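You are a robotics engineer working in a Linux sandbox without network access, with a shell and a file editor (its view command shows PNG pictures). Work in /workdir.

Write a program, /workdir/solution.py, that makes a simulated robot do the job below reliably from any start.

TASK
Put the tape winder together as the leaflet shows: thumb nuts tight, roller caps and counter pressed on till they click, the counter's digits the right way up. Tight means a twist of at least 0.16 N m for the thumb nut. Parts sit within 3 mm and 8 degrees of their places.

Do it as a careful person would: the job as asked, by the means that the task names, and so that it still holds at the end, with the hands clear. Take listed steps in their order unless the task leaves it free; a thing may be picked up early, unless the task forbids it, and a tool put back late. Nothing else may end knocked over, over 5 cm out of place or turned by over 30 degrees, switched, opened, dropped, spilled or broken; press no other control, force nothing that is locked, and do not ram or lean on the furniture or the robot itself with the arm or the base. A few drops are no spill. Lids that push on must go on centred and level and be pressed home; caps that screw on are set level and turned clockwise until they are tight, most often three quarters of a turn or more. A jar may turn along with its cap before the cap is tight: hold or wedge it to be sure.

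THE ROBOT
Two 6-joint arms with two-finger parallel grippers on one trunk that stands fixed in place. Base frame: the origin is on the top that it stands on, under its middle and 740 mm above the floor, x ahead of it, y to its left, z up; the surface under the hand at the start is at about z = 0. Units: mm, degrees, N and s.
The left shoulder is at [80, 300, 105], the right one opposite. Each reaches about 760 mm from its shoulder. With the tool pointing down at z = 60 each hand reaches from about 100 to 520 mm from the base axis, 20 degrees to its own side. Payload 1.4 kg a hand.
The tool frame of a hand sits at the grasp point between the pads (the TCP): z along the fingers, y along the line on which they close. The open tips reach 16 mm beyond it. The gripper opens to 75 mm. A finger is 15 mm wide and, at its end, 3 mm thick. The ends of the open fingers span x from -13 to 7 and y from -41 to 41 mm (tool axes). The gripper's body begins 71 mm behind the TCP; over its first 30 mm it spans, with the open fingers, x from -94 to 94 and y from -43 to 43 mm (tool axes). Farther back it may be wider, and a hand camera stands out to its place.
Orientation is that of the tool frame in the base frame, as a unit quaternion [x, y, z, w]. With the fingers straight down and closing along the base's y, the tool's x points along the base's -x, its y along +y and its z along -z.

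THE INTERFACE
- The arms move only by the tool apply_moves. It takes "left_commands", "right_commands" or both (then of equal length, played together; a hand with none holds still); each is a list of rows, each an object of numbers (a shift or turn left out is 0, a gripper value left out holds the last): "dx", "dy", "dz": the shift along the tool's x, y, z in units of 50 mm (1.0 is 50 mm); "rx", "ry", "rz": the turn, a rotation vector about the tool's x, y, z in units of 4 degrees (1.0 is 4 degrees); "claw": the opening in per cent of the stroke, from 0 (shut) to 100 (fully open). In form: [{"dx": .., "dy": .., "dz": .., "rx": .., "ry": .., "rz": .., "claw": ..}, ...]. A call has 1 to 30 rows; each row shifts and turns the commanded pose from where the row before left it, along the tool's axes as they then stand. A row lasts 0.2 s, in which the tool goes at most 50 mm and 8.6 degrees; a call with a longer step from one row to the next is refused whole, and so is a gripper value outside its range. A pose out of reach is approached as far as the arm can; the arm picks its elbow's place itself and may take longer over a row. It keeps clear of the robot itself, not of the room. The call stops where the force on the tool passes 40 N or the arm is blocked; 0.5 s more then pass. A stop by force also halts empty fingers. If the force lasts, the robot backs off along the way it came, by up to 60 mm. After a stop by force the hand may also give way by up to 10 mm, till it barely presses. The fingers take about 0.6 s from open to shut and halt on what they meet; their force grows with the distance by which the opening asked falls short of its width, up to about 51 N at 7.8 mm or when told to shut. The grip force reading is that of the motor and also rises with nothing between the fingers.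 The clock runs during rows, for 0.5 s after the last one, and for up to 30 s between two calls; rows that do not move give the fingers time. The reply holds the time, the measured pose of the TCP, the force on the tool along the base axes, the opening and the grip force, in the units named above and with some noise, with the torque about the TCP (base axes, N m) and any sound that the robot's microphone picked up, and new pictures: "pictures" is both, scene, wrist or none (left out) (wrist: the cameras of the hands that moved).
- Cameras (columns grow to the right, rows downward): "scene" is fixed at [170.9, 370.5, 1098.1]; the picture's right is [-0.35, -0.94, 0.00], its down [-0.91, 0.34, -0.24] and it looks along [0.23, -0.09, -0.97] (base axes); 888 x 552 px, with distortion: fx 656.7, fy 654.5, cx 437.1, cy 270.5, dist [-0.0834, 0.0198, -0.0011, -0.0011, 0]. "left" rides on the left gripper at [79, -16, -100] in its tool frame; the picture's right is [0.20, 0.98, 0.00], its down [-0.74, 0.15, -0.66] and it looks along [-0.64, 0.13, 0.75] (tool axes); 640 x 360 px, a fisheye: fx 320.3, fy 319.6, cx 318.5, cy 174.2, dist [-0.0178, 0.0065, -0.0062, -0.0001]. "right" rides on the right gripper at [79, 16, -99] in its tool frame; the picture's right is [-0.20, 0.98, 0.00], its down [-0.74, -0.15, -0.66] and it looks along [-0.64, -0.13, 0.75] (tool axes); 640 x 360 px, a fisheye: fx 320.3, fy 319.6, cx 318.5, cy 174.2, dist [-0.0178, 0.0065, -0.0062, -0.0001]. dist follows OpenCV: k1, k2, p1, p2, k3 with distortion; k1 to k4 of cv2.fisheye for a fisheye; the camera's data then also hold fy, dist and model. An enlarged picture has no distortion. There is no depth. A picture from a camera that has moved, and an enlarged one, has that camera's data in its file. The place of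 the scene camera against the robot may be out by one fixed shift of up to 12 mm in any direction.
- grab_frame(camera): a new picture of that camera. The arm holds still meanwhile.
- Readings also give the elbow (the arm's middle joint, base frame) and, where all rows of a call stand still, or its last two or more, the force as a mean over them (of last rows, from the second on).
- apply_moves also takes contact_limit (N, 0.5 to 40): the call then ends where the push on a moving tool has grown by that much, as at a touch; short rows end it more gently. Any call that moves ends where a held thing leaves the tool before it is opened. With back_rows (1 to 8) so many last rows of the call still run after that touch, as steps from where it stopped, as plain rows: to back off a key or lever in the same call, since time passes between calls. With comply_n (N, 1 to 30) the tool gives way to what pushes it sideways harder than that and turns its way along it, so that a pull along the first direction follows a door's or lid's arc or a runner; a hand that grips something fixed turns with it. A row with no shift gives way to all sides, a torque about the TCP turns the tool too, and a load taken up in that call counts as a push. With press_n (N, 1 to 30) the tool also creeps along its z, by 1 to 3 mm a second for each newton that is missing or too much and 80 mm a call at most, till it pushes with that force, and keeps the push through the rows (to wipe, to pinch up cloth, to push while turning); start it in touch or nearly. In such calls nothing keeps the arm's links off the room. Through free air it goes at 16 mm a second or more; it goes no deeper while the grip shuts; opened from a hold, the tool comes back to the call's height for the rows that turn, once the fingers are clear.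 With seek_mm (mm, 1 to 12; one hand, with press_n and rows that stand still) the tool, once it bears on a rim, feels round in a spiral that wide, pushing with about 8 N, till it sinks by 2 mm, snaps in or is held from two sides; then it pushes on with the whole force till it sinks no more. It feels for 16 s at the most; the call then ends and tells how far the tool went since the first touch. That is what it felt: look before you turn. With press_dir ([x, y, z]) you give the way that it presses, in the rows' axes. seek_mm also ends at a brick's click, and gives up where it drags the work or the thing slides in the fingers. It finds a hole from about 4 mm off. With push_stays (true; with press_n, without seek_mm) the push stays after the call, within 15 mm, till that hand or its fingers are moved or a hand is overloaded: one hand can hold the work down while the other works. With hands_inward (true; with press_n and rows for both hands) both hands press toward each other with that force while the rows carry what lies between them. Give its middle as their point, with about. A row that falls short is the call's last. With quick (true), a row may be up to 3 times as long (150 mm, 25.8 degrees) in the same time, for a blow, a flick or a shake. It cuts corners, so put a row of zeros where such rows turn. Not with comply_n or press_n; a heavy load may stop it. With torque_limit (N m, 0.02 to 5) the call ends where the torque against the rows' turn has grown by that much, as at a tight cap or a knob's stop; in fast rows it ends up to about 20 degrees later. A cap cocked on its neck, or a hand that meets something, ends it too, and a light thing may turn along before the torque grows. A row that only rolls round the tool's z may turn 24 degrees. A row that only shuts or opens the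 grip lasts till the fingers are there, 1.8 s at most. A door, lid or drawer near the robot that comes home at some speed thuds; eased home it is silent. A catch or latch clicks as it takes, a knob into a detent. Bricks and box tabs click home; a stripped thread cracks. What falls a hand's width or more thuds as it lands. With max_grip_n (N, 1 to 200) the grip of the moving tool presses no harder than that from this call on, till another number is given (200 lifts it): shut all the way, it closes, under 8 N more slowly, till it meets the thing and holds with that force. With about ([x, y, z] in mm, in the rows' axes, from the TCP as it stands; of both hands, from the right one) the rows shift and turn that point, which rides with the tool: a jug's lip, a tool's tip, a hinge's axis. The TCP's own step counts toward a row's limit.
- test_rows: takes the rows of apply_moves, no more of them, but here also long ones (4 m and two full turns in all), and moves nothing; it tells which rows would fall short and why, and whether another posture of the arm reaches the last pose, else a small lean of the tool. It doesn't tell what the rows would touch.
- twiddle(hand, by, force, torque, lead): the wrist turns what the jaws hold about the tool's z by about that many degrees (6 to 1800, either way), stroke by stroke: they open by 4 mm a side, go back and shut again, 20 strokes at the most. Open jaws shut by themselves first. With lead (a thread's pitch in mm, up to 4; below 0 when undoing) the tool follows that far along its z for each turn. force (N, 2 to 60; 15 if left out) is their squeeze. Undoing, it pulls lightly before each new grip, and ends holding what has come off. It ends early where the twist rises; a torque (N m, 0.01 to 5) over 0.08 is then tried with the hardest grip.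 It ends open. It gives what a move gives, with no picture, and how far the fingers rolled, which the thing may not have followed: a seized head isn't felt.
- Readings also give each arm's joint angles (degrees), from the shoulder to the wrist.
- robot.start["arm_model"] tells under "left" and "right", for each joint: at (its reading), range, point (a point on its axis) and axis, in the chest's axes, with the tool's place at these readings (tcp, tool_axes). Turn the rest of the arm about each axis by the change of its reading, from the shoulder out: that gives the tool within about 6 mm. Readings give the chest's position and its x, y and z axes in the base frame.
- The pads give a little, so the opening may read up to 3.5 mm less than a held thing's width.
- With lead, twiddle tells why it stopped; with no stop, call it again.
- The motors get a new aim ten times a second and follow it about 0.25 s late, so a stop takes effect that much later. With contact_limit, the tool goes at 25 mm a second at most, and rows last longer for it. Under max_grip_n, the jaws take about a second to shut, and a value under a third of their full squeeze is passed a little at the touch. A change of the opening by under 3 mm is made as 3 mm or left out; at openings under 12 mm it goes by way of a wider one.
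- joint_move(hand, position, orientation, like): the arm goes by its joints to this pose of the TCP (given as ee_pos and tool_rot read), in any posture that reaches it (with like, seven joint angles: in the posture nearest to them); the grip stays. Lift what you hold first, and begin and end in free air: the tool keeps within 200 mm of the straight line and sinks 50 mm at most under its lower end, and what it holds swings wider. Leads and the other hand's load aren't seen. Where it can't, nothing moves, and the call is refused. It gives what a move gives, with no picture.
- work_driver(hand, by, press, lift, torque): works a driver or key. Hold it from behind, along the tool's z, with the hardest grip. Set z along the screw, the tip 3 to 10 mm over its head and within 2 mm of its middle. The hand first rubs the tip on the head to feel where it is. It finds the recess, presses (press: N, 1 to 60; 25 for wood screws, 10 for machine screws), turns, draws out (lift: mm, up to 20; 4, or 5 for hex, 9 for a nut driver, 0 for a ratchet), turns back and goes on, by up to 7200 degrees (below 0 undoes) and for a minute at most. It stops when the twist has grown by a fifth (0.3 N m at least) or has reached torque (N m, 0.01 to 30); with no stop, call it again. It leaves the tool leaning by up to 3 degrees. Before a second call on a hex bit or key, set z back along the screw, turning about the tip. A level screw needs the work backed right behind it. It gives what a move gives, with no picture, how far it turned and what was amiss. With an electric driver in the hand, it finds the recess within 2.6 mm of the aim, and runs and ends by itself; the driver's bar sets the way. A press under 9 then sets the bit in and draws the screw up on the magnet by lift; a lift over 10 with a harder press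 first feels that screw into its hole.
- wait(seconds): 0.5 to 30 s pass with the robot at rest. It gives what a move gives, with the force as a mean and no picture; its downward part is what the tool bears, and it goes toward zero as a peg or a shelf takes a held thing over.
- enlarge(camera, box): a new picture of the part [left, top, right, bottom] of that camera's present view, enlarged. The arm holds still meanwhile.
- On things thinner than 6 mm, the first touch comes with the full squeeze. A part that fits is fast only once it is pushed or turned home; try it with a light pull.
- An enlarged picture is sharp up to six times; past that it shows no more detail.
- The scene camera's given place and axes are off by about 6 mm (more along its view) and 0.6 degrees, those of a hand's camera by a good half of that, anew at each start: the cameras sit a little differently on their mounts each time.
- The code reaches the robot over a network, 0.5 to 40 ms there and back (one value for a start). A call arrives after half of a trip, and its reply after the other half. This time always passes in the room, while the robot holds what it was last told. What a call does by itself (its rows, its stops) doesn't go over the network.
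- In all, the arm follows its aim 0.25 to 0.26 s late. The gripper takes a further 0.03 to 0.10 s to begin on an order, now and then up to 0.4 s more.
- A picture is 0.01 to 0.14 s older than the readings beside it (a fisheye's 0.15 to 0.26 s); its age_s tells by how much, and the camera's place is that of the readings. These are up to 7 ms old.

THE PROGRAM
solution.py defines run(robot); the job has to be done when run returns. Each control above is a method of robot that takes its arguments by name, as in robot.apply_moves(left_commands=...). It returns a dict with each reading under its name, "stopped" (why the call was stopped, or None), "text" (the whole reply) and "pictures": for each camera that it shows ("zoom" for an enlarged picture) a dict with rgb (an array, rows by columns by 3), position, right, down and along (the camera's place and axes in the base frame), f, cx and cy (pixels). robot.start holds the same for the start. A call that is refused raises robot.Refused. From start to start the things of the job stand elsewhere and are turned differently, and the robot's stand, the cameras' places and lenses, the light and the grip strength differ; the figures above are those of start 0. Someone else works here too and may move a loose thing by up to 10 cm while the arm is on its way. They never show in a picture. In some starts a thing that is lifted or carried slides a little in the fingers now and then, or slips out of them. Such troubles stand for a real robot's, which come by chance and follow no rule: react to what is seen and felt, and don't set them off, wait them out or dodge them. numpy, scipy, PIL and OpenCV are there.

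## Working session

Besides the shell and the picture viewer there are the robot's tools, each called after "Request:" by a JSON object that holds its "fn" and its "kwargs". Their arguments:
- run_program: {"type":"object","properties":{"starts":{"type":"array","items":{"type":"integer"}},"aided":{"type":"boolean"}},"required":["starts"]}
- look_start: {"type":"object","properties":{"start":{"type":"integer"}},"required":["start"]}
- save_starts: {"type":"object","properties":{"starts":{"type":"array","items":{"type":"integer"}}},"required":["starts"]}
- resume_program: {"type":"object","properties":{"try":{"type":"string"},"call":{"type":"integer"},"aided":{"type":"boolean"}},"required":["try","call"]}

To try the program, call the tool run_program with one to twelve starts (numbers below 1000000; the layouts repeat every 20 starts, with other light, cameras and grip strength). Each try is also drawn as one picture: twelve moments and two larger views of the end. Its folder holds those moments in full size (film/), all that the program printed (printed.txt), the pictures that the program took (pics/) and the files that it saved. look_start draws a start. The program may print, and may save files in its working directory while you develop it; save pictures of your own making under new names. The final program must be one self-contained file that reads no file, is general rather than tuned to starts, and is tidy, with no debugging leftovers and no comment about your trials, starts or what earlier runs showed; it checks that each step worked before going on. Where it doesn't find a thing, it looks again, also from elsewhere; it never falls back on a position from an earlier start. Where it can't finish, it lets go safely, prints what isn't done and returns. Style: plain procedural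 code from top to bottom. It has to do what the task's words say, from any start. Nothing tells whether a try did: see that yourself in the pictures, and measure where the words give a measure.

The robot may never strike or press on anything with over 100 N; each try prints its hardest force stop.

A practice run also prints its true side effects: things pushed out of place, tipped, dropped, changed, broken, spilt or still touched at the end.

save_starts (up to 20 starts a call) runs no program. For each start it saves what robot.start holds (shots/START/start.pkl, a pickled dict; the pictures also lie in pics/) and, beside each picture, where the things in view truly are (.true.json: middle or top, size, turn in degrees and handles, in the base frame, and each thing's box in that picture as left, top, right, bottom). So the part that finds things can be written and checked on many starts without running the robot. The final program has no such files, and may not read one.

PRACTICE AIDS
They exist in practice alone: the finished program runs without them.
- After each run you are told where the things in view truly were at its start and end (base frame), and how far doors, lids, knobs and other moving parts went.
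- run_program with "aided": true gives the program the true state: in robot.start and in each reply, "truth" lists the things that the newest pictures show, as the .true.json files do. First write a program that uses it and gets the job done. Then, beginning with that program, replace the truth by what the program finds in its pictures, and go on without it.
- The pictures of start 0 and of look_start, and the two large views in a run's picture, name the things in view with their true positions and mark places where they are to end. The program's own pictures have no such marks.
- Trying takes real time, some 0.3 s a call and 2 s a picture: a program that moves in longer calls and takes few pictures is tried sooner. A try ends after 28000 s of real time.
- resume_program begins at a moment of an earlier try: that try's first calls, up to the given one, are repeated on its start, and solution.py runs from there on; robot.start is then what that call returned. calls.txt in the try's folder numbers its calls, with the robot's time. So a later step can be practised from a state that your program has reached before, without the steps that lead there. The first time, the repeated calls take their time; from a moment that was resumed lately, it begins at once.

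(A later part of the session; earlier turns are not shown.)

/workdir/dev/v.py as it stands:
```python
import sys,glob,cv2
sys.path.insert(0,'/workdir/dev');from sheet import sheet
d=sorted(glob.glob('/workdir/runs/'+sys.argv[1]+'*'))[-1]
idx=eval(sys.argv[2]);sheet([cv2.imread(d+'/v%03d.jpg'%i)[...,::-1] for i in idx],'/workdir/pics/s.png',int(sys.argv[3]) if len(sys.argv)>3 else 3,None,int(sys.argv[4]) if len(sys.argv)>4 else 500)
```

Request:
{"fn": "run_program", "kwargs": {"starts": [0,1]}}

```text
start 0: the program ran to its end; ended at 59 s after 49 calls; force stops 0; side effects: none; picture: runs/010_start0/film.png
truly, at the start (base frame, mm): winder base middle [438.0, 298.0, 34.0], turned -131.0 degrees; lower flange middle [778.0, 445.0, 14.0], turned -135.0 degrees; lower flange middle [693.0, 361.0, 14.0], turned -135.0 degrees; full roll middle [701.0, 539.0, 14.0], turned -135.0 degrees; upper flange middle [375.0, 42.0, 12.0], turned -135.0 degrees; empty core middle [647.0, 484.0, 14.0], turned -135.0 degrees; crank flange middle [290.0, -42.0, 12.0], turned -135.0 degrees; guide roller middle [331.0, 120.0, 16.0], turned -135.0 degrees; guide roller middle [293.0, 82.0, 16.0], turned -135.0 degrees; guide roller middle [255.0, 44.0, 16.0], turned -135.0 degrees; thumb nut middle [170.0, 47.0, 13.0], turned 135.0 degrees; thumb nut middle [214.0, 3.0, 13.0], turned 135.0 degrees; roller cap middle [287.0, 164.0, 11.0], turned 135.0 degrees; roller cap middle [249.0, 126.0, 11.0], turned 135.0 degrees; roller cap middle [211.0, 88.0, 11.0], turned 135.0 degrees; counter middle [595.0, 433.0, 23.0], turned -135.0 degrees
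truly, at the end (base frame, mm): winder base middle [438.0, 298.0, 34.0], turned -131.0 degrees; lower flange middle [778.0, 445.0, 14.0], turned -135.0 degrees; lower flange middle [693.0, 361.0, 14.0], turned -135.0 degrees; full roll middle [701.0, 539.0, 14.0], turned -135.0 degrees; upper flange middle [375.0, 42.0, 12.0], turned -135.0 degrees; empty core middle [647.0, 484.0, 14.0], turned -135.0 degrees; crank flange middle [290.0, -42.0, 12.0], turned -135.0 degrees; guide roller middle [331.0, 120.0, 16.0], turned -135.0 degrees; guide roller middle [293.0, 82.0, 16.0], turned -135.0 degrees; guide roller middle [255.0, 44.0, 16.0], turned -135.0 degrees; thumb nut middle [170.0, 47.0, 13.0], turned 135.0 degrees; thumb nut middle [214.0, 3.0, 13.0], turned 135.0 degrees; roller cap middle [287.0, 164.0, 11.0], turned 135.0 degrees; roller cap middle [249.0, 126.0, 11.0], turned 135.0 degrees; roller cap middle [211.0, 88.0, 11.0], turned 135.0 degrees; counter middle [595.0, 433.0, 23.0], turned -135.0 degrees

start 1: the program ran to its end; ended at 25 s after 19 calls; force stops 0; side effects: none; picture: runs/010_start1/film.png
truly, at the start (base frame, mm): winder base middle [373.0, 290.0, 34.0], turned -131.0 degrees; lower flange middle [707.0, 445.0, 14.0], turned -135.0 degrees; lower flange middle [622.0, 361.0, 14.0], turned -135.0 degrees; full roll middle [631.0, 539.0, 14.0], turned -135.0 degrees; upper flange middle [304.0, 42.0, 12.0], turned -135.0 degrees; empty core middle [576.0, 484.0, 14.0], turned -135.0 degrees; crank flange middle [219.0, -42.0, 12.0], turned -135.0 degrees; guide roller middle [260.0, 120.0, 16.0], turned -135.0 degrees; guide roller middle [222.0, 82.0, 16.0], turned -135.0 degrees; guide roller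 middle [184.0, 44.0, 16.0], turned -135.0 degrees; thumb nut middle [99.0, 47.0, 13.0], turned 135.0 degrees; thumb nut middle [143.0, 3.0, 13.0], turned 135.0 degrees; roller cap middle [216.0, 164.0, 11.0], turned 135.0 degrees; roller cap middle [178.0, 126.0, 11.0], turned 135.0 degrees; roller cap middle [140.0, 88.0, 11.0], turned 135.0 degrees; counter middle [525.0, 433.0, 23.0], turned -135.0 degrees
truly, at the end (base frame, mm): winder base middle [373.0, 290.0, 34.0], turned -131.0 degrees; lower flange middle [707.0, 445.0, 14.0], turned -135.0 degrees; lower flange middle [622.0, 361.0, 14.0], turned -135.0 degrees; full roll middle [631.0, 539.0, 14.0], turned -135.0 degrees; upper flange middle [304.0, 42.0, 12.0], turned -135.0 degrees; empty core middle [576.0, 484.0, 14.0], turned -135.0 degrees; crank flange middle [219.0, -42.0, 12.0], turned -135.0 degrees; guide roller middle [260.0, 120.0, 16.0], turned -135.0 degrees; guide roller middle [222.0, 82.0, 16.0], turned -135.0 degrees; guide roller middle [184.0, 44.0, 16.0], turned -135.0 degrees; thumb nut middle [99.0, 47.0, 13.0], turned 135.0 degrees; thumb nut middle [143.0, 3.0, 13.0], turned 135.0 degrees; roller cap middle [216.0, 164.0, 11.0], turned 135.0 degrees; roller cap middle [178.0, 126.0, 11.0], turned 135.0 degrees; roller cap middle [140.0, 88.0, 11.0], turned 135.0 degrees; counter middle [525.0, 433.0, 23.0], turned -135.0 degrees
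Traceback (most recent call last):
  File "solution.py", line 788, in run
    try: _run(Spy(robot))
         ~~~~^^^^^^^^^^^^
  File "solution.py", line 745, in run
    calibrate_arm()
    ~~~~~~~~~~~~~^^
  File "solution.py", line 700, in calibrate_arm
    picture = search_base()
  File "solution.py", line 660, in search_base
    travel(hand_pose(polar(angle, distance, z), angle, 26))
    ~~~~~~^^^^^^^^^^^^^^^^^^^^^^^^^^^^^^^^^^^^^^^^^^^^^^^^^
  File "solution.py", line 401, in travel
    raise Trouble('a place is out of reach')
<run_path>.Trouble: a place is out of reach
```

```bash
cd /workdir; cat runs/010_start0/log.txt; head -12 runs/010_start1/log.txt; python3 dev/v.py 010_start1 "range(4)" 2 700; cp pics/s.png pics/s1.png; python3 dev/v.py 010_start0 "range(2,14)" 4 420
```

```text
[9] fingers [-2.32 -0.26  1.45 -0.27 -0.08 -0.16] 0.97
[11] base guesses [np.float64(0.15520282186948853), np.float64(0.24558587479935795)]
[13] base guesses [np.float64(0.13195876288659794), np.float64(0.24898785425101214)]
[15] base guesses [np.float64(0.16166666666666665), np.float64(0.23659305993690852)]
[17] base guesses [np.float64(0.17796610169491525), np.float64(0.8687050359712231)]
[17] arm [  0.     1.34  -1.54   5.44   0.07  -2.19  -0.     0.    -0.01   0.08  -0.     0.    -3.83 -37.39  -0.03   0.     0.    -1.98  -0.    -0.    -0.    -0.     0.04   0.01] rms [0. 0. 0. 0. 0. 0.]
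[19] calibration view 0.86 [ -5.39 -13.68  -0.55  -0.25  -0.01   0.72]
[19] arm [  0.    -1.16   0.83   5.53   1.18   1.03  -0.    -0.01  -0.     0.06  -0.11   0.     0.92 -24.74  -0.02  -0.    -0.     3.76   0.    -0.    -0.    -0.     0.02  -0.  ] rms [0.11 0.07 0.45 0.84 0.05 1.78]
[21] calibration view 0.85 [ 1.09  0.41  0.78 -0.57  0.1  -0.46]
[21] arm [-0.   -1.06  0.75  5.47  0.77  0.75 -0.    0.   -0.01  0.16  0.03  0.    1.09  1.97 -0.01 -0.   -0.   -0.21  0.02 -0.01 -0.01 -0.22 -0.09  0.02] rms [0.58 0.63 0.74 0.96 0.33 1.77]
[23] calibration view 0.86 [-1.12 -1.96  0.92 -0.74 -0.09 -0.06]
[23] arm [ 0.   -1.2   0.88  5.43  0.69  0.72 -0.    0.01  0.01  0.12 -1.43  0.   -0.74 -0.21 -0.03 -0.   -0.    0.16  0.02 -0.01 -0.01 -0.32 -0.18  0.03] rms [0.79 0.73 1.01 0.98 0.13 1.55]
[25] calibration view 0.83 [ 3.5   0.48  0.54 -0.12 -0.37 -0.23]
[25] arm [ 0.   -0.94  0.69  5.61  0.67  0.67 -0.   -0.01  0.03 -0.28 -1.9   0.   -0.96  1.06 -0.   -0.   -0.    0.14  0.01 -0.01  0.   -0.32 -0.18  0.03] rms [1.21 0.71 1.06 0.77 0.16 1.41]
[27] calibration view 0.81 [ 1.19  2.18  0.03  0.19  0.02 -0.23]
[27] arm [ 0.   -1.06  0.69  5.57  0.58  0.53  0.   -0.01  0.04 -0.37 -2.46  0.   -0.49  0.66 -0.02 -0.    0.    0.02 -0.01 -0.01  0.01 -0.32 -0.08  0.02] rms [1.07 0.85 1.11 0.6  0.41 1.3 ]
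[29] calibration view 0.85 [ 1.45  1.97  0.2   0.24 -0.01 -0.17]
[29] arm [ 0.   -1.09  0.65  5.57  0.56  0.52  0.   -0.01  0.06 -0.43 -2.66  0.   -0.47  0.06 -0.04 -0.    0.    0.15 -0.04 -0.01  0.02 -0.32 -0.06  0.02] rms [1.07 0.9  1.08 0.54 0.44 1.23]
[31] calibration view 0.87 [ 1.83  0.43 -0.05  0.04 -0.25 -0.14]
[31] arm [-0.   -1.13  0.72  5.53  0.55  0.5  -0.   -0.    0.05 -0.33 -2.53  0.   -0.31 -0.06 -0.03 -0.    0.    0.12 -0.05 -0.01  0.02 -0.3  -0.09  0.01] rms [1.11 0.86 1.04 0.52 0.44 1.18]
[33] calibration view 0.85 [-1.26 -2.21  0.84 -0.14 -0.32 -0.01]
[33] arm [-0.   -1.06  0.86  5.49  0.57  0.42  0.   -0.01  0.02 -0.33 -2.95 -0.   -0.87  0.    0.01 -0.    0.    0.15 -0.07  0.02  0.03 -0.3  -0.06 -0.05] rms [1.19 0.99 1.07 0.51 0.48 1.12]
[35] calibration view 0.83 [-0.73 -0.63  0.07 -0.15 -0.19  0.01]
[35] arm [ 0.   -1.15  0.97  5.48  0.57  0.46 -0.   -0.01  0.02 -0.32 -2.88 -0.   -0.39 -0.89 -0.01 -0.    0.    0.26 -0.08  0.01  0.03 -0.29 -0.08 -0.04] rms [1.21 0.97 1.05 0.57 0.5  1.08]
[37] calibration view 0.85 [ 0.66  0.62  0.63  0.21 -0.08 -0.27]
[37] arm [-0.   -1.08  1.    5.47  0.56  0.45  0.   -0.02  0.02 -0.34 -2.89 -0.   -0.45 -0.37 -0.01 -0.    0.    0.21 -0.08  0.01  0.03 -0.3  -0.06 -0.04] rms [1.17 0.92 1.04 0.51 0.46 1.03]
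[49] real s 54.92 sim t 59.0
[9] fingers [ 1.99  1.07 -1.7  -0.15 -0.34 -0.29] 0.96
[11] base guesses []
[13] base guesses []
[15] base guesses []
[17] base guesses []
[19] base guesses []
[19] Traceback (most recent call last):
  File "solution.py", line 788, in run
    try: _run(Spy(robot))
         ~~~~^^^^^^^^^^^^
  File "solution.py", line 745, in run
    calibrate_arm()[ WARN:0@0.006] global loadsave.cpp:275 findDecoder imread_('/workdir/runs/010_start1/v000.jpg'): can't open/read file: check file path/integrity
Traceback (most recent call last):
  File "/workdir/dev/v.py", line 4, in <module>
    idx=eval(sys.argv[2]);sheet([cv2.imread(d+'/v%03d.jpg'%i)[...,::-1] for i in idx],'/workdir/pics/s.png',int(sys.argv[3]) if len(sys.argv)>3 else 3,None,int(sys.argv[4]) if len(sys.argv)>4 else 500)
                                 ~~~~~~~~~~~~~~~~~~~~~~~~~~~~^^^^^^^^^^
TypeError: 'NoneType' object is not subscriptable
```

View /workdir/pics/s.png

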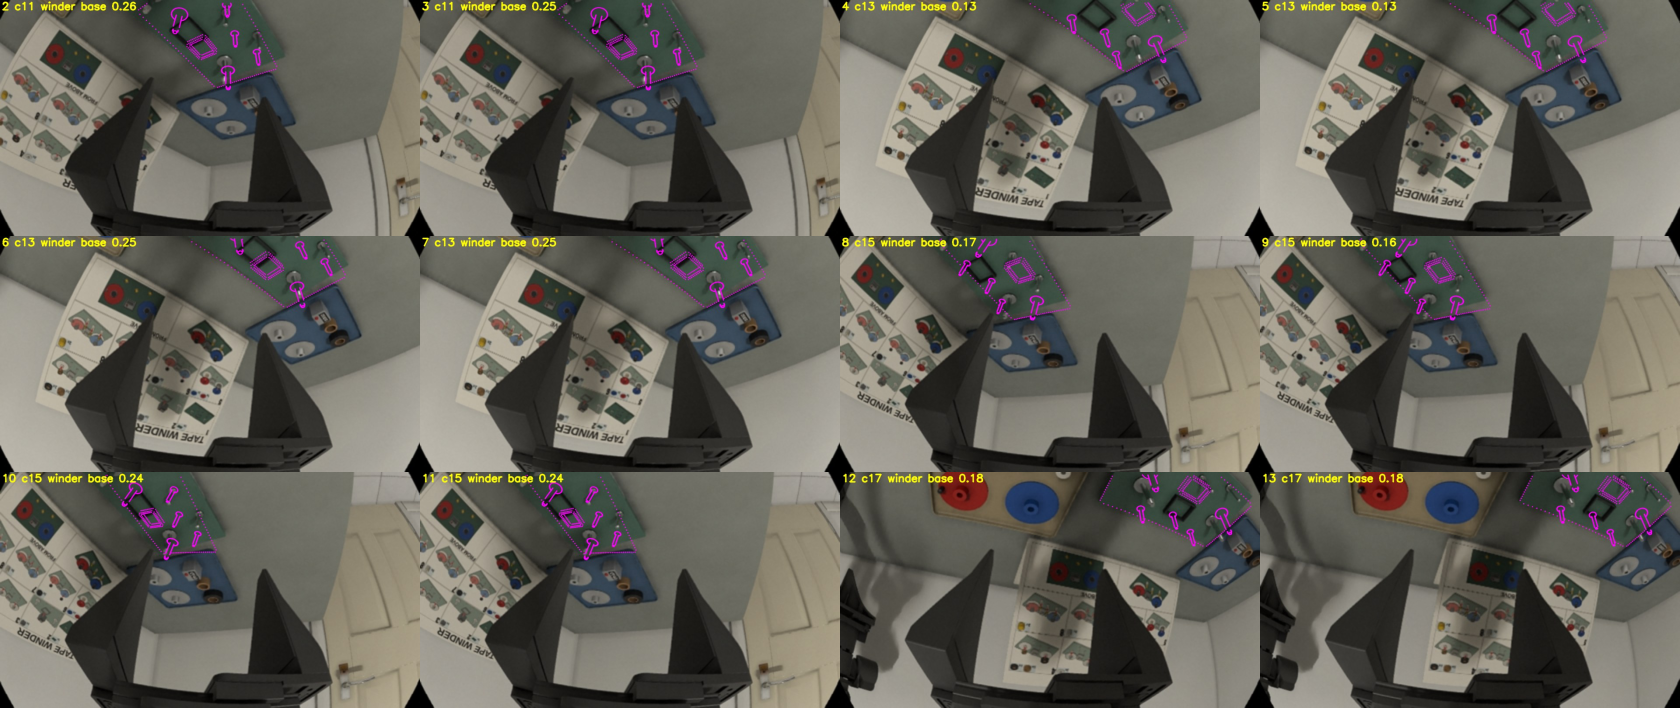

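```bash
cd /workdir; ls runs/010_start0 | tr '\n' ' '; python3 dev/v.py 010_start0 "[16,17,18,19,20,22,23,25,26,27,28,29,30,31,32,33]" 4 440
```

```text
calls.txt film film.png log.pkl log.txt pics printed.txt solution.py v000.jpg v001.jpg v002.jpg v003.jpg v004.jpg v005.jpg v006.jpg v007.jpg v008.jpg v009.jpg v010.jpg v011.jpg v012.jpg v013.jpg v014.jpg v015.jpg v016.jpg v017.jpg v018.jpg v019.jpg v020.jpg v021.jpg v022.jpg v023.jpg v024.jpg v025.jpg v026.jpg v027.jpg v028.jpg v029.jpg v030.jpg v031.jpg v032.jpg v033.jpg 
```

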